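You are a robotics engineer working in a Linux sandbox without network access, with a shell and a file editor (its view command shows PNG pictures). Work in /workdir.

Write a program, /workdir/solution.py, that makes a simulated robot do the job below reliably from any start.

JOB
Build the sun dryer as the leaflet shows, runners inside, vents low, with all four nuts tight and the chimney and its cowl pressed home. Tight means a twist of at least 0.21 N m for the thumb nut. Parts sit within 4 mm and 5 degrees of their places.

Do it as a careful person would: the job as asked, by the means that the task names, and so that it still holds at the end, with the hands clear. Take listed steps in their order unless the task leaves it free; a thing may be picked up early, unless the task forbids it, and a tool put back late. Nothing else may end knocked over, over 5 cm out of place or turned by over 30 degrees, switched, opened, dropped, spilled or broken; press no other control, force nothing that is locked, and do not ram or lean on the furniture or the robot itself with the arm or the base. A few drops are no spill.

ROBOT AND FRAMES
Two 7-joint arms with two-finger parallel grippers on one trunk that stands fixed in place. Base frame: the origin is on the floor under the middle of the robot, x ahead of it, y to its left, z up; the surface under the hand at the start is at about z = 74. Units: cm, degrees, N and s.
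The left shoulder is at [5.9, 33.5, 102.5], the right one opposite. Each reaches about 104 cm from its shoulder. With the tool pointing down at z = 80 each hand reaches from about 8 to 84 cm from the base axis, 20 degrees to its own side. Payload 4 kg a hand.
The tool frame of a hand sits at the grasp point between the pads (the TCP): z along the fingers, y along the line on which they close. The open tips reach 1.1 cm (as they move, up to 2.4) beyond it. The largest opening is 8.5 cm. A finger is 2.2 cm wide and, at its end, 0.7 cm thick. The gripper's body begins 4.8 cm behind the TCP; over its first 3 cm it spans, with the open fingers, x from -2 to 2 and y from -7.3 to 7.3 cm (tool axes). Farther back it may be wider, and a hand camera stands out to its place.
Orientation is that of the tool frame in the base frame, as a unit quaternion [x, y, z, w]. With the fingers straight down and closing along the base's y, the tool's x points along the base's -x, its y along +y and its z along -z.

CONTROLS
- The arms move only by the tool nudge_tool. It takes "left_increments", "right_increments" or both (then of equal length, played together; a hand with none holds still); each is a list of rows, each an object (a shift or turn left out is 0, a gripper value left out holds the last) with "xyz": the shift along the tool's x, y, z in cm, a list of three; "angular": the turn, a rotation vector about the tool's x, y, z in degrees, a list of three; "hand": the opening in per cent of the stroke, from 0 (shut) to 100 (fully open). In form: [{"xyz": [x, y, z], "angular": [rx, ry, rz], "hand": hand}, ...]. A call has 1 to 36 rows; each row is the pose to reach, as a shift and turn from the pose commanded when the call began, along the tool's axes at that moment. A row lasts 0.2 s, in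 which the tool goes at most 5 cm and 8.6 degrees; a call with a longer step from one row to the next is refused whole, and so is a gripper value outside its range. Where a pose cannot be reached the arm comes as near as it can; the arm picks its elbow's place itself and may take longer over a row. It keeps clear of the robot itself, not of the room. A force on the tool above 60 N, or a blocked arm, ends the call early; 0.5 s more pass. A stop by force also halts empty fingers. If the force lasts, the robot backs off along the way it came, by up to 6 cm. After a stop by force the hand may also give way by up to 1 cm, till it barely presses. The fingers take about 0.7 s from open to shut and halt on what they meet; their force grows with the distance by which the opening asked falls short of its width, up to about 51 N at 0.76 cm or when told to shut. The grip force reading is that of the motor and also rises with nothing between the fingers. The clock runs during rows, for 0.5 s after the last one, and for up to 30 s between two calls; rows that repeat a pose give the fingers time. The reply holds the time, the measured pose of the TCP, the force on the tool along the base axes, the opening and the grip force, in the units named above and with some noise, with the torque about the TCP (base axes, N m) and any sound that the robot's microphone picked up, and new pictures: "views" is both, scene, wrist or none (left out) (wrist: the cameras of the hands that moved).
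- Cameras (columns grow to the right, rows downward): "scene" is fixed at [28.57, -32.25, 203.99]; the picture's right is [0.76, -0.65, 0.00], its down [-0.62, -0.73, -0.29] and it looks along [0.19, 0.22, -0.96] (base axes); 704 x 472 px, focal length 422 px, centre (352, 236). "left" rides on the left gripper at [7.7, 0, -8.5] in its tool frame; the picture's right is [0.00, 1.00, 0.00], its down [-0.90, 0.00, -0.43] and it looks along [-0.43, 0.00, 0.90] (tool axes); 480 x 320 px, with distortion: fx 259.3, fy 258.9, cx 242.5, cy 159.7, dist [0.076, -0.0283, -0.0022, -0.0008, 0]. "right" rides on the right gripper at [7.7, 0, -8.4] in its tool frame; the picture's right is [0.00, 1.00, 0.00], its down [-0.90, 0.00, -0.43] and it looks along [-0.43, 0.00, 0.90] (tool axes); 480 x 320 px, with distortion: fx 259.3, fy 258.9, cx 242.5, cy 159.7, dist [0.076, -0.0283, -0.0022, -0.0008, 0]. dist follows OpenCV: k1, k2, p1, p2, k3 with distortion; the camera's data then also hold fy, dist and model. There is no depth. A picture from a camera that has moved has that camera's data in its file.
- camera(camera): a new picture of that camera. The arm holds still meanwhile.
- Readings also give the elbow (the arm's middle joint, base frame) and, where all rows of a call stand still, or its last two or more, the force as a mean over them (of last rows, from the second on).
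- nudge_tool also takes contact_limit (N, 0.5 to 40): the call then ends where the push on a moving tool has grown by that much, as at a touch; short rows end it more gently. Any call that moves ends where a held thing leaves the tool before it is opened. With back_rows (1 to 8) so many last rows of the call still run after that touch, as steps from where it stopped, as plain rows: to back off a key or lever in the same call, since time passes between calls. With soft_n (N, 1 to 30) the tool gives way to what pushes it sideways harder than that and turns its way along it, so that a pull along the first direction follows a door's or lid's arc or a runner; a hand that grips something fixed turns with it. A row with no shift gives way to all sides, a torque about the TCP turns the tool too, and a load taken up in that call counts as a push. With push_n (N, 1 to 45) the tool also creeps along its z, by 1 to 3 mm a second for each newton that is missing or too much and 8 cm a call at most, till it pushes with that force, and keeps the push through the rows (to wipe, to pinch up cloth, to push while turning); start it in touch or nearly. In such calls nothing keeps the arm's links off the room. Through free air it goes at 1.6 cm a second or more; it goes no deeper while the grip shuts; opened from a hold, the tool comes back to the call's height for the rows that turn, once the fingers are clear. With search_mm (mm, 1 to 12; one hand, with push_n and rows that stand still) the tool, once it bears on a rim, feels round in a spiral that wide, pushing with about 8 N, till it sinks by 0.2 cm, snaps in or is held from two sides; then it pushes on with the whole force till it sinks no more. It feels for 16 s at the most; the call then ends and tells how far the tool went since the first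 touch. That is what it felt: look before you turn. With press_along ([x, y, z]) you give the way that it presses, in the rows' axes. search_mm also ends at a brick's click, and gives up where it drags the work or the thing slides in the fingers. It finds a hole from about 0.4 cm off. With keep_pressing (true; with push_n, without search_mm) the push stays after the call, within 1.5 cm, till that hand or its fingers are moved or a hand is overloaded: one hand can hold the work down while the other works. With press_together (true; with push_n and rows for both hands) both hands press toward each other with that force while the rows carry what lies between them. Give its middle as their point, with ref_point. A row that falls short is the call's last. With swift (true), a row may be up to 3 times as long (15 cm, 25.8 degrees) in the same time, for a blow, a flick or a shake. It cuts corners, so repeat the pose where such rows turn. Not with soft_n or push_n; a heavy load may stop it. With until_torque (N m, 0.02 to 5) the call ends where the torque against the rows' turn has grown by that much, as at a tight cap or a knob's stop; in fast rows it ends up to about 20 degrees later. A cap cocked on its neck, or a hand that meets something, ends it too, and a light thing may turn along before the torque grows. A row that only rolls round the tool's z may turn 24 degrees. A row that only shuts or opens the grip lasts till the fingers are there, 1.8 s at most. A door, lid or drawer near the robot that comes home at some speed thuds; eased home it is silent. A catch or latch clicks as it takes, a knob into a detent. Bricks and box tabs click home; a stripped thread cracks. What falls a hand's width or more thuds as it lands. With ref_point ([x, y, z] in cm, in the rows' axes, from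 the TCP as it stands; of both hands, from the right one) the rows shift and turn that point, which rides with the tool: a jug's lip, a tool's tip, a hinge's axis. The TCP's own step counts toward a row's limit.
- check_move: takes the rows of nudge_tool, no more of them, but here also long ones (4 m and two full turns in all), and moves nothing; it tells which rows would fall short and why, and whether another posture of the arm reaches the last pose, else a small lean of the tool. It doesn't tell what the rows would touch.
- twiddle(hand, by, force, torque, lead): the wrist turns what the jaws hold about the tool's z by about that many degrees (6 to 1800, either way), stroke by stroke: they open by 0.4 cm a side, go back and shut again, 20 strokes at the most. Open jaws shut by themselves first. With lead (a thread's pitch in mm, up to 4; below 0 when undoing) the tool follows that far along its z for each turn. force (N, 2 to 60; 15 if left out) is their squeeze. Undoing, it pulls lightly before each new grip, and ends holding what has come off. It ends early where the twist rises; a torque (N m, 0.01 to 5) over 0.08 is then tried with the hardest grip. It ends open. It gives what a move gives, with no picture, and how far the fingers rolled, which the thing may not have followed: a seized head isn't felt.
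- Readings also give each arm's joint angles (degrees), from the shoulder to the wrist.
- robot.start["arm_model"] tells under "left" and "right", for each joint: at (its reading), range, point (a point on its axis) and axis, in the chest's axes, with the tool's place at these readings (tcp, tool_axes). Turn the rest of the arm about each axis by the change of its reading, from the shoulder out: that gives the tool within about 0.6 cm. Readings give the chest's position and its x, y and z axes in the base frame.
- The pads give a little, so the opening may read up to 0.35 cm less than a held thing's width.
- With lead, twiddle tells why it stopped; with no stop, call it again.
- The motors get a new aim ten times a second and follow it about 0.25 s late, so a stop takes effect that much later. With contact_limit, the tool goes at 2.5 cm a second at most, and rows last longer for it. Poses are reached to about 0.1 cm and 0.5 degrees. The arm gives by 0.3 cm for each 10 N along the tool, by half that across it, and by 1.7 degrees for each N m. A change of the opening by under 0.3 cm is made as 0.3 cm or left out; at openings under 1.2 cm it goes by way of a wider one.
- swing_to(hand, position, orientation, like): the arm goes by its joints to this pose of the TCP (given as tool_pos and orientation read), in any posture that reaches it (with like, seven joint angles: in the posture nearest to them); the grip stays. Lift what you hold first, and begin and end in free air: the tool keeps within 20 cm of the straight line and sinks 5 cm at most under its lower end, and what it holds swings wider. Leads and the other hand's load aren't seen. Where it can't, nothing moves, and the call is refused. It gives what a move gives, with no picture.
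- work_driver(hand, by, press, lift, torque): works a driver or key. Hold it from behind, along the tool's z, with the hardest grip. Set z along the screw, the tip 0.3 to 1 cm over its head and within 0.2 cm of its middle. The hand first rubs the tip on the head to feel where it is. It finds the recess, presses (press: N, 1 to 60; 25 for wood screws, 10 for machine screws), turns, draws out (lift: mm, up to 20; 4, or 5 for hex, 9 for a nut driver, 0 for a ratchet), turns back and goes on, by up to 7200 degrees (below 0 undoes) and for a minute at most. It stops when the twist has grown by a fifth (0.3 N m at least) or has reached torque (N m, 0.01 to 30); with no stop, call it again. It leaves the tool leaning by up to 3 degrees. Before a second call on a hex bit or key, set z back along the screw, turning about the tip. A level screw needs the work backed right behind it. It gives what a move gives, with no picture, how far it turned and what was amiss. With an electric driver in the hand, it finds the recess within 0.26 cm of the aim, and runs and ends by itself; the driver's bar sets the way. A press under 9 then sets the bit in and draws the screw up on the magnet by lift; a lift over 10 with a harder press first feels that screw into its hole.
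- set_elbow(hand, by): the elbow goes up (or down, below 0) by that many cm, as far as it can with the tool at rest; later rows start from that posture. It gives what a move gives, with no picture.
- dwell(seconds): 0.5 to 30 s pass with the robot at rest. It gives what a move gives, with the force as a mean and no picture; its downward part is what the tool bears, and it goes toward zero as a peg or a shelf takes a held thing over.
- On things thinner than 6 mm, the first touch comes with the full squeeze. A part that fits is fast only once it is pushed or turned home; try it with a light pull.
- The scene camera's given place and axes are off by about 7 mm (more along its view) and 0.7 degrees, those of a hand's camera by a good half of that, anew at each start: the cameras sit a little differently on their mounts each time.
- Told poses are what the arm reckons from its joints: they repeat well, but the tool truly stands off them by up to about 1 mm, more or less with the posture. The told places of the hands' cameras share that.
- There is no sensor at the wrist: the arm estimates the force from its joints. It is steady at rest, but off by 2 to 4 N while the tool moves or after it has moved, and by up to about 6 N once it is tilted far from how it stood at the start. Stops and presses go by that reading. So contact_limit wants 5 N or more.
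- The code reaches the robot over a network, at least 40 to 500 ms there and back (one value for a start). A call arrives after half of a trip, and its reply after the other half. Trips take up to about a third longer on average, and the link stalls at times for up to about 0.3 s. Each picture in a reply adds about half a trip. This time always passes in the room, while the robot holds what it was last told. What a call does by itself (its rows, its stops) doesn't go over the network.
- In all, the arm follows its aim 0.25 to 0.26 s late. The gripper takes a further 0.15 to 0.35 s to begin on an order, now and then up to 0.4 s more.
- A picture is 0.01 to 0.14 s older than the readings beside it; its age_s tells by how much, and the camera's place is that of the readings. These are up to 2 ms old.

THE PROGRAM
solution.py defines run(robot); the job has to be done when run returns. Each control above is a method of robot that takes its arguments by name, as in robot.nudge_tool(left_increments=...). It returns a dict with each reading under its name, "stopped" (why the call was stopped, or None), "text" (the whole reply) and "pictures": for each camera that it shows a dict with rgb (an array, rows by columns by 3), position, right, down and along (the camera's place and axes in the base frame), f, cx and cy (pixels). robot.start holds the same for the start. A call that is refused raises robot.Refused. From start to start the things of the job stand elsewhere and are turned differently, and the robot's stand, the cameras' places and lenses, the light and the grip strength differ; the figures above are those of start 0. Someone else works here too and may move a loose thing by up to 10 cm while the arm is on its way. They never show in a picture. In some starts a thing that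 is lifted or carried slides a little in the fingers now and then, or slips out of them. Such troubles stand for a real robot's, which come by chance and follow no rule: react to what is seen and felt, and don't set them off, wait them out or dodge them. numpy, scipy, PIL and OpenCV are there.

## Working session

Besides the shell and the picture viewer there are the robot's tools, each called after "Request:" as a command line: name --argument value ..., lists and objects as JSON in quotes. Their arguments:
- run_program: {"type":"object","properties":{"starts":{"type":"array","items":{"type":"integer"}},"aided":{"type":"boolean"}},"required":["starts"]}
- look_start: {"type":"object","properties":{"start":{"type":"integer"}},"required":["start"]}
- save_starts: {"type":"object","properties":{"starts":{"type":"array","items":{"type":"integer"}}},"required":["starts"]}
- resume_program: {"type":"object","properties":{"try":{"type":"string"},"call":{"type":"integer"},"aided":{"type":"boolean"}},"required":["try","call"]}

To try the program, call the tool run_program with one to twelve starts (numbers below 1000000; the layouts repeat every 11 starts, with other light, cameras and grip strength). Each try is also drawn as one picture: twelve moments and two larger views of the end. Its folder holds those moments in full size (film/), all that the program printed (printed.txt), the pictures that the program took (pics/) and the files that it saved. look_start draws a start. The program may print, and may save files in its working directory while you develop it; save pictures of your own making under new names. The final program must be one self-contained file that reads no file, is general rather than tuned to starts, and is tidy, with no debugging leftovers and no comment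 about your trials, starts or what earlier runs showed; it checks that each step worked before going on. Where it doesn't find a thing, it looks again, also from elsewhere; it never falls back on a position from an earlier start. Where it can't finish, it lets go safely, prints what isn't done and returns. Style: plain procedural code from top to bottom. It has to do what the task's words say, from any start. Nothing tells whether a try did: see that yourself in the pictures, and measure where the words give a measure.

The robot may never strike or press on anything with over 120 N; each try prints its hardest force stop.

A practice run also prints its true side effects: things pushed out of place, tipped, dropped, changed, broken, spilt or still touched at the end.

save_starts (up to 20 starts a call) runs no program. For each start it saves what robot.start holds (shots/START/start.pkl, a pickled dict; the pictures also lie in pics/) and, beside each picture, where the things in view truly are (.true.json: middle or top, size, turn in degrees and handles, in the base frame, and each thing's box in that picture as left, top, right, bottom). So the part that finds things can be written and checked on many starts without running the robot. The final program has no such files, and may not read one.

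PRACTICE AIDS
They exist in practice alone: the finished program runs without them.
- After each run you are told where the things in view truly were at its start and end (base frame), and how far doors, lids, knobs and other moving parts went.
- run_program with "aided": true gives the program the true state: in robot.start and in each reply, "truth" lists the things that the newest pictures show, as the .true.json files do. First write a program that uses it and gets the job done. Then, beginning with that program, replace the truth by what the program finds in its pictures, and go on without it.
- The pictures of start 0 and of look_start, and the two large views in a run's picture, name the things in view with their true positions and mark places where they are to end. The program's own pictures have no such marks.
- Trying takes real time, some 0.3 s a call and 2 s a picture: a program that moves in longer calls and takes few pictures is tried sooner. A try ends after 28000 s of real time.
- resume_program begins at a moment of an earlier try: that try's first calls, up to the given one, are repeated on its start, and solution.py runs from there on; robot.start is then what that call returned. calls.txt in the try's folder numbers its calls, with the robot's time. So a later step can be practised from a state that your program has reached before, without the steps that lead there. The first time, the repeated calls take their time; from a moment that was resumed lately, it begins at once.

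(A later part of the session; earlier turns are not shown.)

```bash
cd /workdir; cat dev/src/80_steps.py dev/debug.py dev/m1.py dev/m2.py dev/lg.sh
```

```text
# ---------------------------------------------------------------- the job

def corner_places(z):
    return [shift(SOCKET_X * x, SOCKET_Y * y, z) @ turn(Z, 90 * i) for i, (x, y) in enumerate(CORNERS)]


# The leaflet's steps: the part, what takes it, its places on that, and how far it goes in.
STEPS = (
    ("post", "base", corner_places(0), TENON),
    ("end wall", "base", [shift(SOCKET_X * x, 0, 0) @ turn(Z, 90 * x) for x in (1, -1)], WALL_HEIGHT),
    ("vented wall", "base", [shift(0, SOCKET_Y * y, 0) for y in (1, -1)], WALL_HEIGHT),
    ("heat plate", "base", [np.eye(4)], WALL_HEIGHT),
    ("screen", "base", [shift(0, 0, RUNNER_TOP)], WALL_HEIGHT - RUNNER_TOP),
    ("screen", "base", [shift(0, 0, RUNNER_TOP + SCREEN_HEIGHT)], WALL_HEIGHT - RUNNER_TOP - SCREEN_HEIGHT),
    ("lid", "base", [shift(0, 0, WALL_HEIGHT)], STUD),
    ("nut", "base", corner_places(WALL_HEIGHT + LID_THICKNESS), STUD - LID_THICKNESS),
    ("chimney", "lid", [shift(LID_HOLES, 0, LID_THICKNESS)], SPIGOT),
    ("thermometer", "lid", [shift(-LID_HOLES, 0, LID_THICKNESS - STEM)], STEM),
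    ("cowl", "chimney", [shift(0, 0, CHIMNEY_HEIGHT - PLUG)], PLUG),
)
REPEATS = {"post": 360, "end wall": 360, "vented wall": 180, "heat plate": 180, "screen": 180, "lid": 360}  # the rest are round
STEEPEST = {"nut": 3, "chimney": 22, "cowl": 22, "thermometer": 32}  # how far the hand may lean as it puts these in
TRIES = 7


def loose(kind):
    return [thing for thing in S["things"] if thing["kind"] == kind and not thing.get("placed")]


def fetch(kind, host, spins, rise):
    """Gets a part of this kind into a hand, in such a way that it can go to one of these places on the host."""
    targets, steepest = [host["pose"] @ spin for spin in spins], STEEPEST.get(kind, 55)
    for _ in range(4):
        if not loose(kind) and not search_table(kind):
            raise Trouble(f"no {kind} is to be found")
        parts = loose(kind)[:1 if "wall" in kind else None]
        ways = [(way, part) for part in parts if (way := transfer(part, targets, rise, steepest))]
        if ways:
            (_, hand, grasp, target), thing = min(ways, key=lambda choice: choice[0][0])
            log('PLAN',kind,hand,'%.1f slant %.0f %.0f'%(_,slant(as_taken(thing)@grasp),slant(target@grasp)))
            thing["bound for"] = inv(host["pose"]) @ target
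            pick_up(thing, hand, grasp)
            return thing
        relay(min(parts, key=tipped), targets, rise, steepest)
    raise Trouble(f"the {kind} cannot be taken to its place")


def install(kind, host, places, entry):
    """Puts a part of this kind into one of the places, and gives that place's number."""
    spins = [place @ turn(Z, yaw) for place in places for yaw in range(0, 360, REPEATS.get(kind, 45))]
    thing = next((part for part in loose(kind) if part.get("hand")), None) or fetch(kind, host, spins, entry + HOVER)
    hand, place = thing["hand"], thing["bound for"]
    travel(hand, raised(host["pose"] @ place @ inv(thing["pose"]), entry + HOVER))
    measure_in_hand(thing, host, host["pose"] @ place)
    target = host["pose"] @ place
    if kind == "nut":
        screw_on(thing, target, entry)
    elif kind in ("chimney", "cowl"):
        press_home(thing, target, entry)
    else:
        lower(thing, target, entry, 0.25)
        let_go(thing)
    confirm(thing, target, hand)
    return int(np.argmin([apart(other, place)[0] for other in places]))


def take_stock():
    """After a trouble: notes where a thing that has left the fingers should be, and looks for it there."""
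    for hand in HANDS:
        thing = held(hand)
        if thing and not still_held(thing):
            pose, (old_pose, rack) = where(thing), thing["taken from"]
            thing.update(hand=None, pose=old_pose, **({"rack": rack} if rack else {}))
            if np.linalg.norm((pose - old_pose)[:2, 3]) > 2:
                thing.pop("rack", None)
                thing["pose"] = shift(*pose[:2, 3], 0) @ turn(Z, heading(pose)) @ lying(thing["kind"], REST_TILTS.get(thing["kind"], (0,))[0])
                find_again(thing)


def persist(action, *arguments):
    """Tries a step till it works. Gives None if it never does."""
    for _ in range(TRIES):
        try:
            take_stock()
            return action(*arguments)
        except Trouble as trouble:
            print(f"{trouble}; trying again")
            log('TROUBLE',trouble)
    return None


def build(steps):
    """Does the steps in their order, as far as it can. Gives the parts that are not built in."""
    for number, (kind, host_kind, places, entry) in enumerate(steps):
        host, places = next(thing for thing in built() if thing["kind"] == host_kind), list(places)
        while places:
            done = persist(install, kind, host, places, entry)
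            if done is None:
                return [kind] * len(places) + [later[0] for later in steps[number + 1:] for _ in later[2]]
            places.pop(done)
        log('STEP DONE',kind); checkpoint(str(number+len(STEPS)-len(steps)+1))
    return []
# ---- dev-only instrumentation
import pickle as _pk, time as _time, traceback as _tb, os as _os
np.set_printoptions(precision=2,suppress=True,linewidth=200)
_T0=_time.time(); _N=[0,0]
def log(*a):
    with open('log.txt','a') as f: print(*a,file=f)
_command=command
def command(name,**k):
    want=None
    for h in HANDS:
        if h+'_increments' in k:
            row=k[h+'_increments'][-1]; want=tool_pose(h)@shift(row.get('xyz',[0,0,0]))@turn(row.get('angular',[0,0,0]))
    try: r=_command(name,**k)
    except S['robot'].Refused as e:
        log('REFUSED',name,e); raise
    _N[0]+=1
    h='left' if 'left_increments' in k else 'right' if 'right_increments' in k else k.get('hand')
    st=[f.name for f in _tb.extract_stack()[:-1] if f.name not in('_run_module_as_main','_run_code','command','follow','move','<module>','run','<lambda>','<genexpr>','<listcomp>')][-3:]
    if name=='camera': _N.append(r); del _N[2:-1]
    elif h in HANDS and 'left_tool_pos' in r:
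        o={a:b for a,b in k.items() if not a.endswith('increments') and a not in('hand','position','orientation','like')}
        e='' if want is None else 'e=%s'%np.r_[(tool_pose(h)-want)[:3,3],rotvec(tool_pose(h)@inv(want))].round(2).tolist()
        log(f"#{_N[0]} t={r['t']} rt={_time.time()-_T0:.0f} {'/'.join(st)} {h[0]} {name[:5]} n={len(k.get(h+'_increments',[]))} {o or ''} p={r[h+'_tool_pos']} {e} F={r[h+'_wrist_force']} T={r[h+'_wrist_torque']} w={r[h+'_grip_width']} q={np.round(r[h+'_joint angles']).astype(int).tolist()} {r['stopped'] or ''}",
            *[l for l in r['text'].split('\n') if not l.startswith(('left_','right_','t:','chest','stopped','left joints allow','right joints allow'))])
    return r
_photo=photo
def photo(hand):
    s=_photo(hand); _N[1]+=1; r=_N[-1]; s['name']='s%03d'%_N[1]
    _pk.dump(dict(pic=r['pictures'][hand],hand=hand,r={k:v for k,v in S['readings'].items() if k not in('pictures','text','truth','arm_model')},truth=r.get('truth'),
        mount=S['mount'],err=S['mount error'],table=S['table'],things=[{k:v for k,v in t.items() if k in('kind','pose','hand','placed','gripped')} for t in S['things']]),open(s['name']+'.pkl','wb'))
    log(f"#{_N[0]} photo {hand} {s['name']}")
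    return s
K6=np.array([1,1,1,57.3,57.3,57.3])
def checkpoint(name):
    d={k:v for k,v in S.items() if k not in('robot','readings')}
    _pk.dump((d,_N[0],_N[1]),open(f'state_{name}.pk','wb')); log('CHECKPOINT',name,'call',_N[0])
def resume(robot,path):
    d,_N[0],_N[1]=_pk.load(open('/workdir/runs/'+path,'rb')); S.update(d); S['robot']=robot
    S['readings']=robot.start if 'left_tool_pos' in robot.start else _command('dwell',seconds=0.5)
    for t in S['things']:
        if t['kind'] in SHAPES: t['shape']=SHAPES[t['kind']]
def inventory():
    for t in S['things']: log(t['kind'],where(t)[:3,3],'yaw %.1f tip %.1f seen %.2f'%(heading(where(t)),tipped(t),t.get('seen',0)),'placed' if t.get('placed') else '')
def screw_on(thing,target,entry):
    checkpoint('nut'); raise SystemExit
def run(robot):
    resume(robot,'010_start1/state_plate.pk')
    S['things']=[t for t in S['things']]
    for t in built(): t['pose']=frame(t['pose'][:3,3],Z,t['pose'][:3,0])
    log(build(STEPS[4:]))
def peek(tag,hand='right'):
    r=_command('camera',camera=hand)
    log(tag,'h=%.2f'%height_over(nut,target),[(t['centre'],t['yaw'],t['tilt']) for t in r['truth'] if 'nut' in t['name'] and t['centre'][2]>85])
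def roll(hand,deg,sink=0,**o):
    n=int(np.ceil(abs(deg)/23))
    return command('nudge_tool',**{hand+'_increments':[{'angular':[0,0,deg*(i+1)/n],'xyz':[0,0,sink*(i+1)/n]} for i in range(n)]},**o)
def run(robot):
    global nut,target
    resume(robot,'011_start1/state_nut.pk')
    nut=held('right'); hand='right'; entry=1.1
    measure_in_hand(nut,S['base'],S['base']['pose']@nut['bound for'])
    target=S['base']['pose']@nut['bound for']
    goal = target @ inv(nut["pose"]); log(target[:3,3])
    move(hand, raised(goal, entry + 0.5), step=0.5); peek('above')
    roll(hand,-225); peek('rolled'); photo(hand)
    goal=frame(goal[:3,3],goal[:3,2],tool_pose(hand)[:3,0])
    move(hand, raised(goal, entry + 0.3), step=0.5); peek('above')
    move(hand, raised(goal, entry - 0.7), step=0.1, contact_limit=6); peek('touch')
    press(hand,8); peek('pressed')
    for i in range(3):
        roll(hand,90,push_n=8); peek('turned')
    photo(hand)
    for i in range(2):
        set_opening(hand,3.8); peek('open'); roll(hand,-270); set_opening(hand,0); peek('closed'); roll(hand,270,push_n=4,until_torque=0.3); peek('turned')
#!/bin/bash
# lg.sh run : the summary lines of a log (no plain moves)
grep -vE '^#.*(\] *$|photo)' /workdir/runs/$1/log.txt | cut -c1-${2:-200}
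```

```bash
cd /workdir; cat dev/src/45_search.py dev/src/60_survey.py
```

```text
# ---------------------------------------------------------------- searching in pictures

CELL = 0.4
WORK_AREA = (20, 100, -88, 60)


def colour_classes(shot):
    """Each pixel's colour, judged against the green of the table; -1 where a hand is in the way."""
    if "colours" not in shot:
        rgb = cv2.GaussianBlur(shot["rgb"], (0, 0), 0.7)[::2, ::2] + 1
        green = (rgb[..., 1] > 1.12 * rgb[..., 0]) & (rgb[..., 1] > 1.08 * rgb[..., 2])
        if green.mean() > 0.08:
            S["green"][shot["hand"]] = np.median(rgb[green], 0)
        tone = np.log(rgb / S["green"][shot["hand"]])
        warm, yellow, bright = tone[..., 0] - tone[..., 1], tone[..., 1] - tone[..., 2], tone.mean(2)
        grey = (warm > 0.15) & (warm < 0.36) & (yellow < -0.1)
        colours = np.select([(warm > 0.85) & (bright > -1.4), grey & (bright < -0.15), grey, warm < 0.36, yellow > 1.6 * (warm - 0.46)],
                            [RED, BLACK, WHITE, PLAIN, LIGHT], DARK)
        fx, fy, cx, cy, *distortion = shot["lens"]
        pixels = 2.0 * np.indices(colours.shape)[::-1].reshape(2, -1).T + 0.5
        rays = cv2.undistortPoints(pixels[:, None], np.array([[fx, 0, cx], [0, fy, cy], [0, 0, 1]]), np.array(distortion))[:, 0]
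        shot["far"] = apply(eye_pose(shot), 90 * np.c_[rays, np.ones(len(rays))]).reshape(rgb.shape)
        covered = hidden(shot, shot["far"][::2, ::2].reshape(-1, 3), []).reshape(colours[::2, ::2].shape)
        shot["colours"] = np.where(np.kron(ndimage.binary_dilation(covered), np.ones((2, 2))), -1, colours)
    return shot["colours"]


def unexplained(shot, colour, known):
    """Two layers: the pixels of this colour that no known thing accounts for, and the pixels that have a say."""
    colours = colour_classes(shot)
    left_over = colours == colour
    for thing in known:
        solids, back = thing["shape"]["solids"], inv(pose_in(shot, thing))
        solids = solids[np.isin(solids[:, 7], (colour, PLAIN))]
        if len(solids):
            left_over[left_over] = ~blocked(apply(back, shot["far"][left_over]), apply(back, eye_pose(shot)[:3, 3]), solids, 0.4)
    return np.stack([left_over, left_over | ((colours != colour) & (colours >= 0))], -1).astype(np.float32)


def evidence(shots, layers, grid, height):
    """For each cell of the grid, how well the shots agree that the colour is there at that height."""
    points = np.concatenate([grid, np.full(grid.shape[:2] + (1,), height)], -1)
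    total = np.zeros(grid.shape, np.float32)
    for shot, layer in zip(shots, layers):
        total += cv2.remap(layer, project(shot, points).astype(np.float32) / 2, None, cv2.INTER_LINEAR)
    return ((total[..., 0] + 0.05) / (total[..., 1] + 0.1)) ** 2


def cells(x0, x1, y0, y1):
    return np.stack(np.meshgrid(np.arange(x0, x1, CELL), np.arange(y0, y1, CELL)), -1)


def find_table(shots):
    """The outline of the green table top."""
    grid = cells(*WORK_AREA)
    green = evidence(shots, [unexplained(shot, PLAIN, []) for shot in shots], grid, S["table"]) > 0.8
    S["table top"] = cv2.convexHull(grid[ndimage.binary_opening(green, np.ones((7, 7)))].astype(np.float32))


def inside_table(point):
    return cv2.pointPolygonTest(S["table top"], (float(point[0]), float(point[1])), True)


def matches(shots, group, known, area, yaws, count):
    """The likeliest ways in which a rigid group may have been slid over the table, by its main colour, with scores."""
    coloured = np.array([row for thing in group for row in thing["shape"]["solids"] if row[7] != PLAIN])
    colour = np.bincount(coloured[:, 7].astype(int), coloured[:, 3:6].prod(1)).argmax()
    bodies = [(thing["pose"], thing["shape"]["solids"][thing["shape"]["solids"][:, 7] == colour]) for thing in group]
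    spots = np.vstack([apply(pose, corners(row)) for pose, solids in bodies for row in solids])
    middle = (spots.min(0) + spots.max(0))[:2] / 2
    half = int((np.linalg.norm(spots[:, :2] - middle, axis=1).max() + 2.5) / CELL)
    own = CELL * np.stack(np.meshgrid(*2 * [np.arange(-half, half + 1)]), -1) + middle
    heights = np.linspace(min(spots[:, 2].max(), S["table"] + 14) - 0.1, spots[:, 2].min() + 0.1, 2 + min(12, int(np.ptp(spots[:, 2]))))
    slices = [np.any([distances(apply(inv(pose), np.c_[own.reshape(-1, 2), np.full(own.size // 2, z)]), solids) < 0.1
                      for pose, solids in bodies], 0) for z in heights]
    wide = np.flatnonzero(np.sum(slices, 1) > 0.6 * np.sum(slices, 1).max())
    layers = [unexplained(shot, colour, known) for shot in shots]
    grid = cells(*(np.array(area) + half * CELL * np.array([-1, 1, -1, 1])))
    sections = []
    for i in wide[np.unique(np.linspace(0, 0.7 * len(wide), 3).astype(int))]:
        body = slices[i].reshape(own.shape[:2])
        filled = body | (ndimage.binary_closing(body, np.ones((9, 9))) & (body.sum() * CELL ** 2 > 30))
        outside = ndimage.distance_transform_edt(~filled) * CELL
        band = (outside > 0.7) & (outside < 2)
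        sections.append((evidence(shots, layers, grid, heights[i]), (body / body.sum() - band / band.sum()).astype(np.float32)))
    scores = [np.mean([cv2.filter2D(seen, -1, cv2.warpAffine(pattern, cv2.getRotationMatrix2D((half, half), -yaw, 1), pattern.shape))
                       for seen, pattern in sections], 0)[half:-half, half:-half] for yaw in yaws]
    best, best_yaw, grid = np.max(scores, 0), np.array(yaws)[np.argmax(scores, 0)], grid[half:-half, half:-half]
    found = []
    while len(found) < count and best.max() > max([0.15] + [0.6 * score for _, score in found]):
        cell = np.unravel_index(best.argmax(), best.shape)
        if inside_table(grid[cell]) > -0.5:
            found.append((shift(*grid[cell], 0) @ turn(Z, best_yaw[cell]) @ shift(*-middle, 0), float(best[cell])))
        best[np.linalg.norm(grid - grid[cell], axis=2) < 2.5] = -1
    return found


def lying(kind, tilt, floor=0.0):
    """The pose in which a thing of this kind touches the table, or a floor above it, tipped by so many degrees."""
    pose = turn(Y, tilt)
    return raised(pose, S["table"] + floor - apply(pose, SHAPES[kind]["points"])[:, 2].min())


def tipped(thing):
    return angle(where(thing)[:3, 2], Z)


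def on_its_side(thing):
    return 20 < tipped(thing) < 160


def variants(thing):
    """The poses of the thing that its colours do not tell from the one that it has."""
    if "rack" in thing and thing["kind"] != "post":
        return [thing["pose"] @ turn(X, lean) for lean in (0, -3.5, 3.5, -7, 7)]
    pivot = shift(apply(thing["pose"], thing["shape"]["bounds"][0, :3]))
    spins = range(0, 360, {"post": 90, "lid": 180, "leaflet": 180}.get(thing["kind"], 360))
    ends = (0, 180) if on_its_side(thing) else (0,)
    return [pivot @ turn(Z, yaw) @ inv(pivot) @ thing["pose"] @ turn(Z, spin) for yaw in ends for spin in spins]


def play_of(thing):
    """How far a thing that has been found may be from where it is taken to be."""
    if thing["kind"] in SMALL_PARTS:
        return 0.7, 0.7, 0.01, 0.3, 0.3, 20
    return (0.4, 0.4, 0.005, 1.5, 1.5, 3) if "rack" in thing else (1, 1, 0.005, 0.1, 0.1, 4)


def measure(shots, thing, reaches=(7, 5, 3, 2, 1.5)):
    """Fits a thing on the table to the shots, in each of its variants. Gives the share of its outline that was seen."""
    trials = [{**thing, "pose": pose} for pose in variants(thing)]
    for trial in trials:
        fit(shots, [([trial], play_of(thing))], without(S["things"], [thing]), reaches)
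    thing.update(max(trials, key=lambda trial: trial["seen"] + 0.05 * (trial is trials[0])))
    return thing["seen"]


def floors(area):
    """The heights above the table at which a thing may lie within the area."""
    heights = {0.0}
    for thing in S["things"]:
        pose, bounds = where(thing), thing["shape"]["bounds"][0]
        middle, half = apply(pose, bounds[:3])[:2], (np.abs(pose[:3, :3]) @ bounds[3:6])[:2]
        if thing["kind"] in TOPS and (middle + half > area[::2]).all() and (middle - half < area[1::2]).all():
            heights.add(round(pose[2, 3] + TOPS[thing["kind"]] - S["table"], 1))
    return sorted(heights)


def supported(thing):
    """Whether the table or a known thing lies right under the thing."""
    points = apply(thing["pose"], thing["shape"]["points"])
    under = np.r_[points.mean(0)[:2], points[:, 2].min() - 0.1][None]
    return under[0, 2] < S["table"] + 0.2 or any(distances(apply(inv(where(other)), under), other["shape"]["solids"])[0] < 0.4 for other in S["things"])


def locate(shots, group, area=WORK_AREA, count=3):
    """Searches the area for a group of things and gives them the poses that fit best. Says whether they were found."""
    everything, known = S["things"], without(S["things"], group)
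    S["things"] = known
    kind = group[0]["kind"]
    if len(group) > 1:
        rests = [[thing["pose"] for thing in group]]
    else:
        heights = floors(area) if area != WORK_AREA else [0, TOPS["nut stand"]][:1 + (kind == "nut")]
        rests = [[lying(kind, tilt, floor)] for floor in heights for tilt in REST_TILTS.get(kind, (0,))]
    best = (0, None)
    for poses in rests:
        start = [{**thing, "pose": pose} for thing, pose in zip(group, poses)]
        yaws = range(0, 360, 4) if kind not in SMALL_PARTS else range(0, 360, 12) if on_its_side(start[0]) else [0]
        for move, score in matches(shots, start, known, area, yaws, count):
            trial = [{**thing, "pose": move @ thing["pose"]} for thing in start]
            if len(trial) > 1:
                fit(shots, [(trial, (1, 1, 0.005, 0.1, 0.1, 4))], known, (9, 7, 5, 3, 2, 1.5))
                if not trial[0].get("placed"):
                    fit(shots, [([thing], (0.1, 0.1, 0.005, 2, 2, 0.5)) for thing in trial], known, (4, 3, 2, 1.5))
            else:
                measure(shots, trial[0], (9, 7, 5, 3, 2, 1.5))
            overlap = min(gap_between(a["pose"], a["shape"], where(b), b["shape"]) for a in trial for b in known)
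            merit = share_seen(trial) + 0.5 * score + min(overlap + 0.6, 0)
            if len(trial) > 1 or supported(trial[0]):
                best = max(best, (merit, trial), key=lambda choice: choice[0])
    S["things"] = everything
    if best[0] > 0.75:
        for thing, trial in zip(group, best[1]):
            thing.update(trial, merit=best[0])
    return best[0] > 0.75


# ---------------------------------------------------------------- the survey

# Views for the left hand: the point looked at, distance, heading and dip. The right hand has them mirrored.
MIDLINE = -10
VIEWS = (((50, 2), 44, 0, 75), ((72, 16), 44, 0, 65), ((66, 44), 46, 35, 70), ((42, 44), 48, 60, 80), ((33, 13), 46, 90, 85))
BASE_VIEWS = ((34, 110, 88), (32, 190, 80))
STEADY = (0.05, 0.05, 0.05, 0.1, 0.1, 0.1)  # how far a camera may be from where its arm reckons


def virtual_shot(hand, pose):
    """A shot as the hand would take it from this pose, without the picture."""
    tools = {hand: pose, OTHER[hand]: tool_pose(OTHER[hand])}
    return {**S["last shot"][hand], "told": pose @ S["mount"][hand], "tools": tools, "wobble": np.eye(4),
            "widths": {hand: FULL_OPENING, OTHER[hand]: opening_of(OTHER[hand])}}


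def best_views(hand, subjects, target, distances, dips, taken=()):
    """Tool poses from which the hand sees much of the subjects, the best first; unlike the views already taken."""
    views = []
    for distance, dip, yaw in itertools.product(distances, dips, range(0, 360, 30)):
        pose = viewpoint(hand, target, distance, yaw, dip)
        joints, cost = best_posture(hand, pose)
        if joints is None or room_from_other_arm(hand, joints) < 5 or clearance(hand, pose, FULL_OPENING) < 2.5:
            continue
        shot = virtual_shot(hand, pose)
        counts = [len(visible_edges(shot, subject, S["things"])[0]) for subject in subjects]
        sight = unit(target - eye_pose(shot)[:3, 3])
        novelty = min([40] + [angle(sight, target - eye_pose(other)[:3, 3]) for other in taken])
        trip = max(apart(pose, tool_pose(hand))[0] / 4, abs(joints[6] - reading(hand, "joint angles")[6]) / 8)
        views.append((np.mean(np.log(np.add(counts, 1) / distance)) + novelty / 30 - 0.1 * cost - 0.012 * trip, pose))
    return sorted(views, key=lambda view: -view[0])


def look_at(subjects, target, hands=HANDS, distances=(28, 38), dips=(45, 65, 90), taken=()):
    """A shot of the subjects by a free hand; None if no hand gets a view."""
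    views = [(merit, hand, pose) for hand in hands if not held(hand) for merit, pose in best_views(hand, subjects, target, distances, dips, taken)[:3]]
    for _, hand, pose in sorted(views, key=lambda view: -view[0]):
        try:
            travel(hand, pose, FULL_OPENING, make_way=False)
            return photo(hand)
        except Trouble:
            pass
    return None


def middle_of(things):
    return np.mean([apply(where(thing), thing["shape"]["bounds"][0, :3]) for thing in things], 0)


def around(point, radius):
    return point[0] - radius, point[0] + radius, point[1] - radius, point[1] + radius


def sweep(hand, views):
    shots = []
    for point, distance, yaw, dip in views:
        try:
            travel(hand, viewpoint(hand, np.r_[point, S["table"]], distance, yaw * MIRROR[hand][1, 1], dip), FULL_OPENING)
            shots.append(photo(hand))
        except Trouble:
            pass
    return shots


def sweep_table(hand):
    return sweep(hand, [((x, MIDLINE + y * MIRROR[hand][1, 1]), *rest) for (x, y), *rest in VIEWS])


def find_base(shots):
    """Finds the base, with its x to the robot's right, and by it how the cameras truly sit on the hands."""
    base = make_thing("base", shift(0, 0, S["table"] + BASE_HEIGHT))
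    for move, _ in matches(shots, [base], [], WORK_AREA, range(-180, 0, 4), 1):
        base["pose"] = move @ base["pose"]
        fit(shots, [([base], (1, 1, 0.03, 0.1, 0.1, 3))], [], (12, 8, 5, 3, 2, 2), STEADY, (0.4, 0.4, 0.4, 1, 1, 1))
    if base.get("seen", 0) < 0.7:
        raise Trouble("the base is not to be seen")
    return base


def standing(kind, y=0.0, z=0.0, lean=0.0):
    return make_thing(kind, shift(0, y, S["table"] + z) @ turn(X, lean))


def kit():
    """The things to be found, as rigid groups, in the order in which they are best searched for."""
    posts = [standing("post", y, 2.6) for y in (-7.8, -2.6, 2.6, 7.8)]
    walls = [standing("end wall", y, 0.8, -3) for y in (5.1, 1.7)] + [standing("vented wall", y, 0.8) for y in (-1.7, -5.1)]
    return ([[standing(kind)] for kind in ("lid", "heat plate", "screen", "screen", "leaflet")] + [posts, walls]
            + [[standing(kind)] for kind in ("nut stand", "block", "nut", "nut", "nut", "nut", "chimney", "cowl", "thermometer")])


def add_rack(row):
    """Adds the rack in which a row of things stands, and measures each of them by itself."""
    along = (row[0]["pose"] - row[-1]["pose"])[:3, 3]
    feet = np.mean([thing["pose"][:3, 3] for thing in row], 0)
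    rack = make_thing(row[0]["kind"].split()[-1] + " rack", frame(np.r_[feet[:2], S["table"]], Z, np.cross(along, Z)))
    for thing in row:
        thing["rack"] = rack
    S["things"].append(rack)


def find(group, shots):
    """Finds a group of things in the shots, or failing that in closer ones, and adds it to what is known."""
    found = locate(shots, group)
    if len(group) > 1:
        for move, _ in matches(shots, group, S["things"], WORK_AREA, range(0, 360, 6), 1):
            guess = group if found else [{**thing, "pose": move @ thing["pose"]} for thing in group]
            S["things"] += guess
            for _ in range(0 if found and group[0]["merit"] > 0.9 else 2):
                shots += filter(None, [look_at(guess, middle_of(guess), dips=(55, 70), taken=shots[-1:])])
                found = False
            S["things"] = without(S["things"], guess)
            found = found or locate(shots, group, around(middle_of(guess), 8))
    if found:
        S["things"] += group
        if len(group) > 1:
            add_rack(group)
            for thing in group:
                measure(shots, thing)
    return found


def survey():
    """Looks the table over with both hands and notes what stands where."""
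    S["things"] = [{"kind": "unknown", "shape": shape(box(*WORK_AREA, 0, 17)), "pose": shift(0, 0, S["table"])}]
    shots = []
    for hand in HANDS:
        shots += sweep_table(hand)
        find_table(shots)
        centre = matches(shots, [make_thing("base", shift(0, 0, S["table"] + BASE_HEIGHT))], [], WORK_AREA, range(0, 180, 6), 1)
        shots += sweep(hand, [(move[:2, 3], *view) for move, _ in centre for view in BASE_VIEWS])
    S["things"] = [find_base(shots)]
    S["base"] = S["things"][0]
    S["base"]["placed"] = True
    for group in kit():
        find(group, shots)


def search_near(group, shots=()):
    """Looks for things that are not where they were taken to be, round about there. Says whether they were found."""
    shots, middle = list(shots), middle_of(group)
    racks = [(thing["rack"], inv(thing["pose"]) @ thing["rack"]["pose"]) for thing in group[:1] if "rack" in thing]
    for distances in ((26, 34), (34, 42), (44,)):
        shots += filter(None, [look_at(group, middle, distances=distances, dips=(50, 65, 85), taken=shots)])
        if len(shots) > 1 and locate(shots, group, around(middle, 14)):
            for rack, seat in racks:
                rack["pose"] = frame((group[0]["pose"] @ seat)[:3, 3] * [1, 1, 0] + S["table"] * Z, Z, (group[0]["pose"] @ seat)[:3, 0])
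            return True
    return False


def search_table(kind):
    """Looks all over the table for a part of this kind, with one hand after the other, then closely round the dryer."""
    shots, group = [], [standing(kind)]
    for hand in HANDS:
        if not held(hand):
            shots += sweep_table(hand)
            if shots and find(group, shots):
                return True
    group = [make_thing(kind, raised(S["base"]["pose"], WALL_HEIGHT))]
    if search_near(group, shots):
        S["things"] += group
    return among(group[0], S["things"])
```

```bash
cd /workdir; cat dev/src/40_vision.py dev/tools.py
```

```text
# ---------------------------------------------------------------- measuring in pictures
# A shot is a picture with the tool's pose. A thing is a dict with its shape, its pose and, while it is carried,
# the hand that holds it; the pose is then in the frame of that tool.

CONTRAST = np.array([[0.3, 0.3, 0.2], [1.0, -1.0, 0.0], [0.35, 0.35, -0.7]], np.float32)


def among(thing, things):
    return any(thing is other for other in things)


def without(things, left_out):
    return [thing for thing in things if not among(thing, left_out)]


def told_pose(picture):
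    return frame(picture["position"], np.array(picture["along"]), np.array(picture["right"]))


def make_shot(hand, picture, tools, widths):
    rgb = picture["rgb"].astype(np.float32)
    lens = (picture["f"], picture.get("fy", picture["f"]), picture["cx"], picture["cy"], *picture.get("dist", np.zeros(5)))
    return {"hand": hand, "rgb": rgb, "contrast": cv2.GaussianBlur(rgb @ CONTRAST.T, (0, 0), 0.6), "lens": lens,
            "told": tools[hand] @ S["mount"][hand], "tools": tools, "widths": widths, "wobble": np.eye(4)}


def eye_pose(shot):
    return shot["told"] @ S["mount error"][shot["hand"]] @ shot["wobble"]


def to_pixels(shot, points):
    """Pixels of points in the camera's frame; those out of sight land outside the picture."""
    fx, fy, cx, cy, k1, k2, p1, p2, k3 = shot["lens"]
    depth = np.maximum(points[..., 2], 1e-3)
    x, y = points[..., 0] / depth, points[..., 1] / depth
    r2 = x * x + y * y
    radial = np.where(r2 < 2, 1 + r2 * (k1 + r2 * (k2 + r2 * k3)), 1e3)
    return np.stack([fx * (x * radial + 2 * p1 * x * y + p2 * (r2 + 2 * x * x)) + cx - 0.5,
                     fy * (y * radial + 2 * p2 * x * y + p1 * (r2 + 2 * y * y)) + cy - 0.5], -1)


def project(shot, points):
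    return to_pixels(shot, apply(inv(eye_pose(shot)), points))


def inside(shot, pixels, margin):
    rows, columns = shot["rgb"].shape[:2]
    return (pixels > margin).all(-1) & (pixels < np.array([columns, rows]) - 1 - margin).all(-1)


def sample(image, pixels):
    grid = pixels.astype(np.float32).reshape(len(pixels), -1, 2)
    values = cv2.remap(image, grid, None, cv2.INTER_LINEAR, borderMode=cv2.BORDER_REPLICATE)
    return values.reshape(pixels.shape[:-1] + image.shape[2:])


def pose_in(shot, thing):
    return shot["tools"][thing["hand"]] @ thing["pose"] if thing.get("hand") else thing["pose"]


def hidden(shot, points, things, grow=0.1):
    """Which points are hidden by these things or by the hands."""
    eye = eye_pose(shot)[:3, 3]
    screens = [(pose_in(shot, thing), thing["shape"], grow) for thing in things]
    screens += [(tool, hand_shape(shot["widths"][hand], hand != shot["hand"]), 0.1) for hand, tool in shot["tools"].items()]
    result = np.zeros(len(points), bool)
    for pose, body, margin in screens:
        back = inv(pose)
        own_points, own_eye = apply(back, points), apply(back, eye)
        behind = ~result & blocked(own_points, own_eye, body["bounds"], margin)
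        if behind.any():
            result[behind] = blocked(own_points[behind], own_eye, body["solids"], margin)
    return result


def visible_edges(shot, thing, others):
    """The thing's edge samples that the shot shows: points and tangents in its frame, and which are outlines."""
    pose = pose_in(shot, thing)
    eye = apply(inv(pose), eye_pose(shot)[:3, 3])
    rows = thing["shape"]["edges"]
    points, tangents, radius = rows[:, :3].copy(), rows[:, 3:6], rows[:, 12]
    limb = radius != 0
    if limb.any():
        to_eye = (eye - points[limb]) * [1, 1, 0]
        cos = np.minimum(np.abs(radius[limb]) / np.maximum(np.linalg.norm(to_eye, axis=1), 1e-6), 1)[:, None]
        points[limb] += (np.abs(radius[limb, None]) * cos * unit(to_eye)
                         + radius[limb, None] * np.sqrt(1 - cos ** 2) * np.cross(Z, unit(to_eye)))
    sight = unit(eye - points)
    facing = np.stack([(rows[:, 6:9] * sight).sum(1), (rows[:, 9:12] * sight).sum(1)], 1)
    outline = limb | ((facing.max(1) > 0.05) & (facing.min(1) <= 0.03))
    keep = (outline | (facing.min(1) > 0.25)) & (np.abs((tangents * sight).sum(1)) < 0.98)
    keep &= inside(shot, project(shot, apply(pose, points)), 5)
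    if keep.any():
        keep[keep] = ~blocked(points[keep], eye, thing["shape"]["solids"], -0.02)
        keep[keep] = ~hidden(shot, apply(pose, points[keep] + 0.3 * sight[keep]), without(others, [thing]))
    return points[keep], tangents[keep], outline[keep]


def match_edges(shot, pixels, normals, reach):
    """For each pixel the offset along its normal to the likeliest edge, and that edge's contrast."""
    steps = np.arange(-reach - 1, reach + 1.01, 0.5)
    along = np.stack([-normals[:, 1], normals[:, 0]], 1)
    grid = (pixels[:, None, None] + steps[None, :, None, None] * normals[:, None, None]
            + np.array([-1, 0, 1])[None, None, :, None] * along[:, None, None])
    profile = sample(shot["contrast"], grid).mean(2)
    slope = np.linalg.norm(profile[:, 2:] - profile[:, :-2], axis=2)
    peak = (slope[:, 1:-1] >= slope[:, :-2]) & (slope[:, 1:-1] >= slope[:, 2:])
    score = peak * np.sqrt(slope[:, 1:-1]) * np.exp(-0.5 * (steps[2:-2] / (0.8 * reach)) ** 2)
    best, row = score.argmax(1) + 1, np.arange(len(pixels))
    before, top, after = slope[row, best - 1], slope[row, best], slope[row, best + 1]
    fine = np.clip(0.5 * (before - after) / np.minimum(before - 2 * top + after, -1e-6), -1, 1)
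    return steps[best + 1] + 0.5 * fine, top * (score.max(1) > 0)


def edge_terms(shot, thing, samples, reach):
    """Offsets of the matched edges, their contrast, the points in the camera's frame and how the offsets change as these move."""
    points, tangents, _ = samples
    view = inv(eye_pose(shot)) @ pose_in(shot, thing)
    seen = apply(view, points)
    pixels = to_pixels(shot, seen)
    along = unit(to_pixels(shot, seen + 0.01 * tangents @ view[:3, :3].T) - pixels)
    normals = np.stack([along[:, 1], -along[:, 0]], 1)
    slope = np.stack([((to_pixels(shot, seen + 0.001 * axis) - pixels) * normals).sum(1) for axis in (X, Y, Z)], 1) / 0.001
    return *match_edges(shot, pixels, normals, reach), seen, slope


def leverage(points, slope, pivot):
    """How the offsets change as the points are shifted along and turned about the pivot's axes."""
    slope = slope @ pivot[:3, :3]
    return np.c_[slope, np.cross(apply(inv(pivot), points), slope)]


def fit(shots, loose, others=(), reaches=(8, 5, 3, 2, 2), wobble=None, mount=None, anchors=()):
    """Moves rigid groups of things, given as (things, play), till their edges lie on those in the shots.

    A play is how far a pose may be off, along and about the axes of the table or of the tool that holds it. With
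    wobble each shot's camera but the first may be off by such a play too, and with mount the cameras on their mounts.
    Anchors are measured but stay put. Each thing notes the share of its outline that was seen.
    """
    blocks = [(group, play, np.eye(4) if group[0].get("hand") else shift(group[0]["pose"][:3, 3])) for group, play in loose]
    blocks += [([shot], wobble, None) for shot in shots[1:] if wobble] + [([hand], mount, None) for hand in HANDS if mount]
    stiffness = np.array([1 / np.maximum(np.r_[play[:3], np.radians(play[3:])], 1e-5) ** 2 for _, play, _ in blocks]).ravel()
    things = list({id(thing): thing for group in [anchors] + [group for group, _ in loose] for thing in group}.values())
    others = without(others, things) + things
    drift = np.zeros(len(stiffness))
    for round_, reach in enumerate(reaches):
        if round_ % 2 == 0:
            pairs = [(shot, thing, visible_edges(shot, thing, others)) for shot in shots for thing in things
                     if not among(thing, shot.get("disregard", ()))]
        rows, offsets, weights = [], [], []
        found = {id(thing): np.zeros(2) for thing in things}
        for shot, thing, samples in pairs:
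            if not len(outline := samples[2]):
                continue
            offset, contrast, seen, slope = edge_terms(shot, thing, samples, reach)
            row = np.zeros((len(offset), len(blocks), 6))
            for i, (group, _, pivot) in enumerate(blocks):
                if among(thing, group):
                    row[:, i] = leverage(seen, slope, inv(eye_pose(shot)) @ pose_in(shot, {**thing, "pose": pivot}))
                elif group == [shot["hand"]] or (among(shot, group) and thing.get("hand") != shot["hand"]):
                    row[:, i] = -leverage(seen, slope, np.eye(4))
            rows.append(row.reshape(len(offset), -1))
            offsets.append(offset)
            weights.append(np.clip((contrast - 1.5) / 8, 0, 1) * np.where(outline, 1, 0.5 if reach <= 3 else 0.1))
            found[id(thing)] += (outline & (contrast > 3) & (np.abs(offset) < 1)).sum(), outline.sum()
        for thing in things:
            thing.update(seen=found[id(thing)][0] / (found[id(thing)][1] + 4), shown=found[id(thing)][1])
        if not rows or not blocks:
            break
        rows, offsets, weights = np.vstack(rows), np.concatenate(offsets), np.concatenate(weights)
        step = np.zeros(len(stiffness))
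        for scale in np.geomspace(0.6 * reach, 0.2 * reach, 6):
            weight = weights / (1 + ((offsets - rows @ step) / scale) ** 2) ** 2 * 4 / reach ** 2
            step = np.linalg.solve((rows.T * weight) @ rows + np.diag(stiffness), (rows.T * weight) @ offsets - stiffness * drift)
        drift += step
        for (group, _, pivot), change in zip(blocks, map(twist, step.reshape(-1, 6))):
            for member in group:
                if pivot is not None:
                    member["pose"] = pivot @ change @ inv(pivot) @ member["pose"]
                elif member in HANDS:
                    S["mount error"][member] = S["mount error"][member] @ change
                else:
                    member["wobble"] = member["wobble"] @ change


def share_seen(things):
    return np.average([thing["seen"] for thing in things], weights=[thing["shown"] + 0.1 for thing in things])


import glob,pickle,os,sys
import numpy as np
np.set_printoptions(precision=3,suppress=True,linewidth=200)
SRC=''.join(open(f).read() for f in sorted(glob.glob('/workdir/dev/src/*.py')))
exec(compile(SRC,'SRC','exec'),globals())
S['mount error']={h:np.eye(4) for h in HANDS}
S['mount']={h:frame(np.array([7.686,0,-8.455]),np.array([-0.43,0,0.903]),Y) for h in HANDS}
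S['green']={h:np.array([98.,122,95]) for h in HANDS}
K6=np.array([1,1,1,57.3,57.3,57.3])
def load(path):
    d=pickle.load(open(path+'.pkl','rb')); r=d['r']; h=d['hand']
    tools={}
    if 'mount' in d: S['mount']=d['mount']
    for k in HANDS:
        T=shift(r[k+'_tool_pos']); T[:3,:3]=Rotation.from_quat(r[k+'_orientation']).as_matrix(); tools[k]=T
    s=make_shot(h,d['pic'],tools,{k:r[k+'_grip_width'] for k in HANDS}); s['name']=os.path.basename(path); s['truth']=d['truth']; s['d']=d
    return s
def draw(shot,things,others=(),sc=3,crop=None,flip=True,gamma=0.8):
    im=cv2.resize(shot['rgb'][:,:,::-1].astype(np.uint8),None,fx=sc,fy=sc,interpolation=cv2.INTER_CUBIC)
    im=(255*(im/255.)**gamma).astype(np.uint8)
    allp=[]
    for t in things:
        P,T,o=visible_edges(shot,t,list(others)+list(things))
        if not len(P): continue
        px=(project(shot,apply(pose_in(shot,t),P))+0.5)*sc-0.5
        allp.append(px)
        for p,k in zip(px,o): cv2.circle(im,tuple(np.round(p*16).astype(int)),16,(255,0,255) if k else (255,255,0),-1,cv2.LINE_AA,4)
    if crop is not None and allp:
        c=(np.vstack(allp).min(0)+np.vstack(allp).max(0))/2
        im=cv2.getRectSubPix(im,crop,tuple(map(float,c)))
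    if flip: im=np.ascontiguousarray(im[::-1,::-1])
    cv2.putText(im,shot.get('name',''),(5,18),0,0.6,(0,255,255),2)
    return im
def sheet(ims,cols,out='/workdir/view/a.png'):
    ims=list(ims)
    while len(ims)%cols: ims.append(ims[0]*0)
    cv2.imwrite(out,np.vstack([np.hstack(ims[i:i+cols]) for i in range(0,len(ims),cols)]))
def rectify(shot,T,x0,x1,y0,y1,res,grid=1,gamma=0.8):
    xs=np.arange(x0,x1,1/res); ys=np.arange(y1,y0,-1/res)
    P=np.stack(list(np.meshgrid(xs,ys))+[np.zeros((len(ys),len(xs)))],-1)
    px=project(shot,apply(T,P)).astype(np.float32)
    im=cv2.remap(shot['rgb'][:,:,::-1].astype(np.uint8),px,None,cv2.INTER_CUBIC)
    im=(255*(im/255.)**gamma).astype(np.uint8)
    for x in np.arange(np.ceil(x0/grid)*grid,x1,grid):
        cv2.putText(im,'%g'%x,(int((x-x0)*res)-4,12),0,0.4,(0,255,255),1)
        for y in np.arange(np.ceil(y0/grid)*grid,y1,grid): cv2.circle(im,(int(round((x-x0)*res)),int(round((y1-y)*res))),1,(255,255,0),-1)
    for y in np.arange(np.ceil(y0/grid)*grid,y1,grid): cv2.putText(im,'%g'%y,(1,int((y1-y)*res)+4),0,0.4,(0,255,255),1)
    return im
def shapefit(shots,build,p0,free,reaches=(4,3,2,2,2),others=(),wob=None):
    """build(p)->list of things; fits the named parameters by finite differences"""
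    p=dict(p0)
    for reach in reaches:
        J=[];r=[];w=[]
        for si,s in enumerate(shots):
            th=build(p); alt=[build({**p,k:p[k]+1e-4}) for k in free]
            for i,t in enumerate(th):
                if t.get('only in',s) is not s: continue
                P,T,o=visible_edges(s,t,list(others)+th)
                if not len(P): continue
                W=apply(pose_in(s,t),P); px=project(s,W); al=unit(project(s,apply(pose_in(s,t),P+0.01*T))-px); n=np.c_[al[:,1],-al[:,0]]
                off,c=match_edges(s,px,n,reach); j=np.zeros((len(P),len(free)))
                for k,a in enumerate(alt):
                    P2,_,_=visible_edges(s,a[i],list(others)+a)
                    if len(P2)==len(P): j[:,k]=((project(s,apply(pose_in(s,a[i]),P2))-px)*n).sum(1)/1e-4
                    else: c=c*0
                J.append(j); r.append(off); w.append(np.clip((c-1.5)/8,0,1)*np.where(o,1,0.5))
        J=np.vstack(J); r=np.concatenate(r); w=np.concatenate(w); x=np.zeros(len(free))
        for sc in np.geomspace(0.6*reach,0.2*reach,6):
            ww=w/(1+((r-J@x)/sc)**2)**2
            H=(J.T*ww)@J+np.eye(len(free))*1; x=np.linalg.solve(H,(J.T*ww)@r)
        for k,d in zip(free,x): p[k]+=d
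    sd=0.4*np.sqrt(np.diag(np.linalg.inv(H)))
    print('  '.join('%s=%.3f(%.3f)'%(k,p[k],s) for k,s in zip(free,sd)),'| med',np.median(abs(r[w>0.3])).round(3))
    return p

def start_of(n):
    d=pickle.load(open(f'/workdir/shots/{n}/start.pkl','rb')); learn_arms(d); S.update(readings=d,things=[],table=74.0); return d
def restore(s):
    d=s['d']; S['mount']=d['mount']; S['mount error']=dict(d['err']); S['table']=d['table']; S['readings']=d['r']
    S['things']=[{**t,'shape':SHAPES[t['kind']]} for t in d['things'] if t['kind'] in SHAPES]; return S['things']
start_of(0)

KINDS={'dryer base':('base',1.2),'corner post':('post',-5.8),'end wall':('end wall',-5.5),'vented wall':('vented wall',-5.5),'heat plate':('heat plate',-1.4),'drying screen':('screen',-1.4),'glazed lid':('lid',-1.85),'thermometer':('thermometer',-1.7),'thumb nut':('nut',-0.85)}
def true_things(truths):
    out=[]
    for tr in truths:
        for t in tr or []:
            k,dz=KINDS[t['name']]
            P=shift(np.array(t['centre'],float))@turn(Z,t['yaw'])@shift(0,-0.39*(k=='end wall'),dz)
            if not any(o['kind']==k and np.linalg.norm(o['pose'][:3,3]-P[:3,3])<0.5 for o in out): out.append({**make_thing(k,P),'tilt':t.get('tilt')})
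    return out
def survey_data(n,run='007'):
    shots=[load(f[:-4]) for f in sorted(glob.glob(f'/workdir/runs/{run}_start{n}/s*.pkl'))]
    restore(shots[0]); S['things']=[]
    return shots,true_things([s['truth'] for s in shots])

PAL=np.array([(60,110,60),(30,60,130),(80,220,240),(0,0,0),(0,0,255),(255,255,255)],np.uint8)
def classim(s):
    c=colour_classes(s); im=PAL[c]; im[c<0]=(160,80,160); return cv2.resize(np.ascontiguousarray(im[::-1,::-1]),None,fx=2,fy=2,interpolation=0)

def state(n):
    start_of(n); r=S['readings']
    d,truth=pickle.load(open(f'/workdir/view/state{n}.pk','rb')); S.update(d); S['readings']=r
    for t in S['things']: t['shape']=SHAPES[t['kind']]
    if not any(t['kind']=='end wall' for t in S['things']):
        import json
        row=sorted([t for t in truth if t['kind'].endswith('wall')],key=lambda t:t['pose'][0,3])
        for t in row: t['pose']=frame(t['pose'][:3,3],Z,row[0]['pose'][:3,0])
        S['things']+=row; add_rack(row)
    if not any(t['kind']=='screen' for t in S['things']): S['things']+=[t for t in truth if t['kind']=='screen']
    return truth
def log(*a): print(*a)
```

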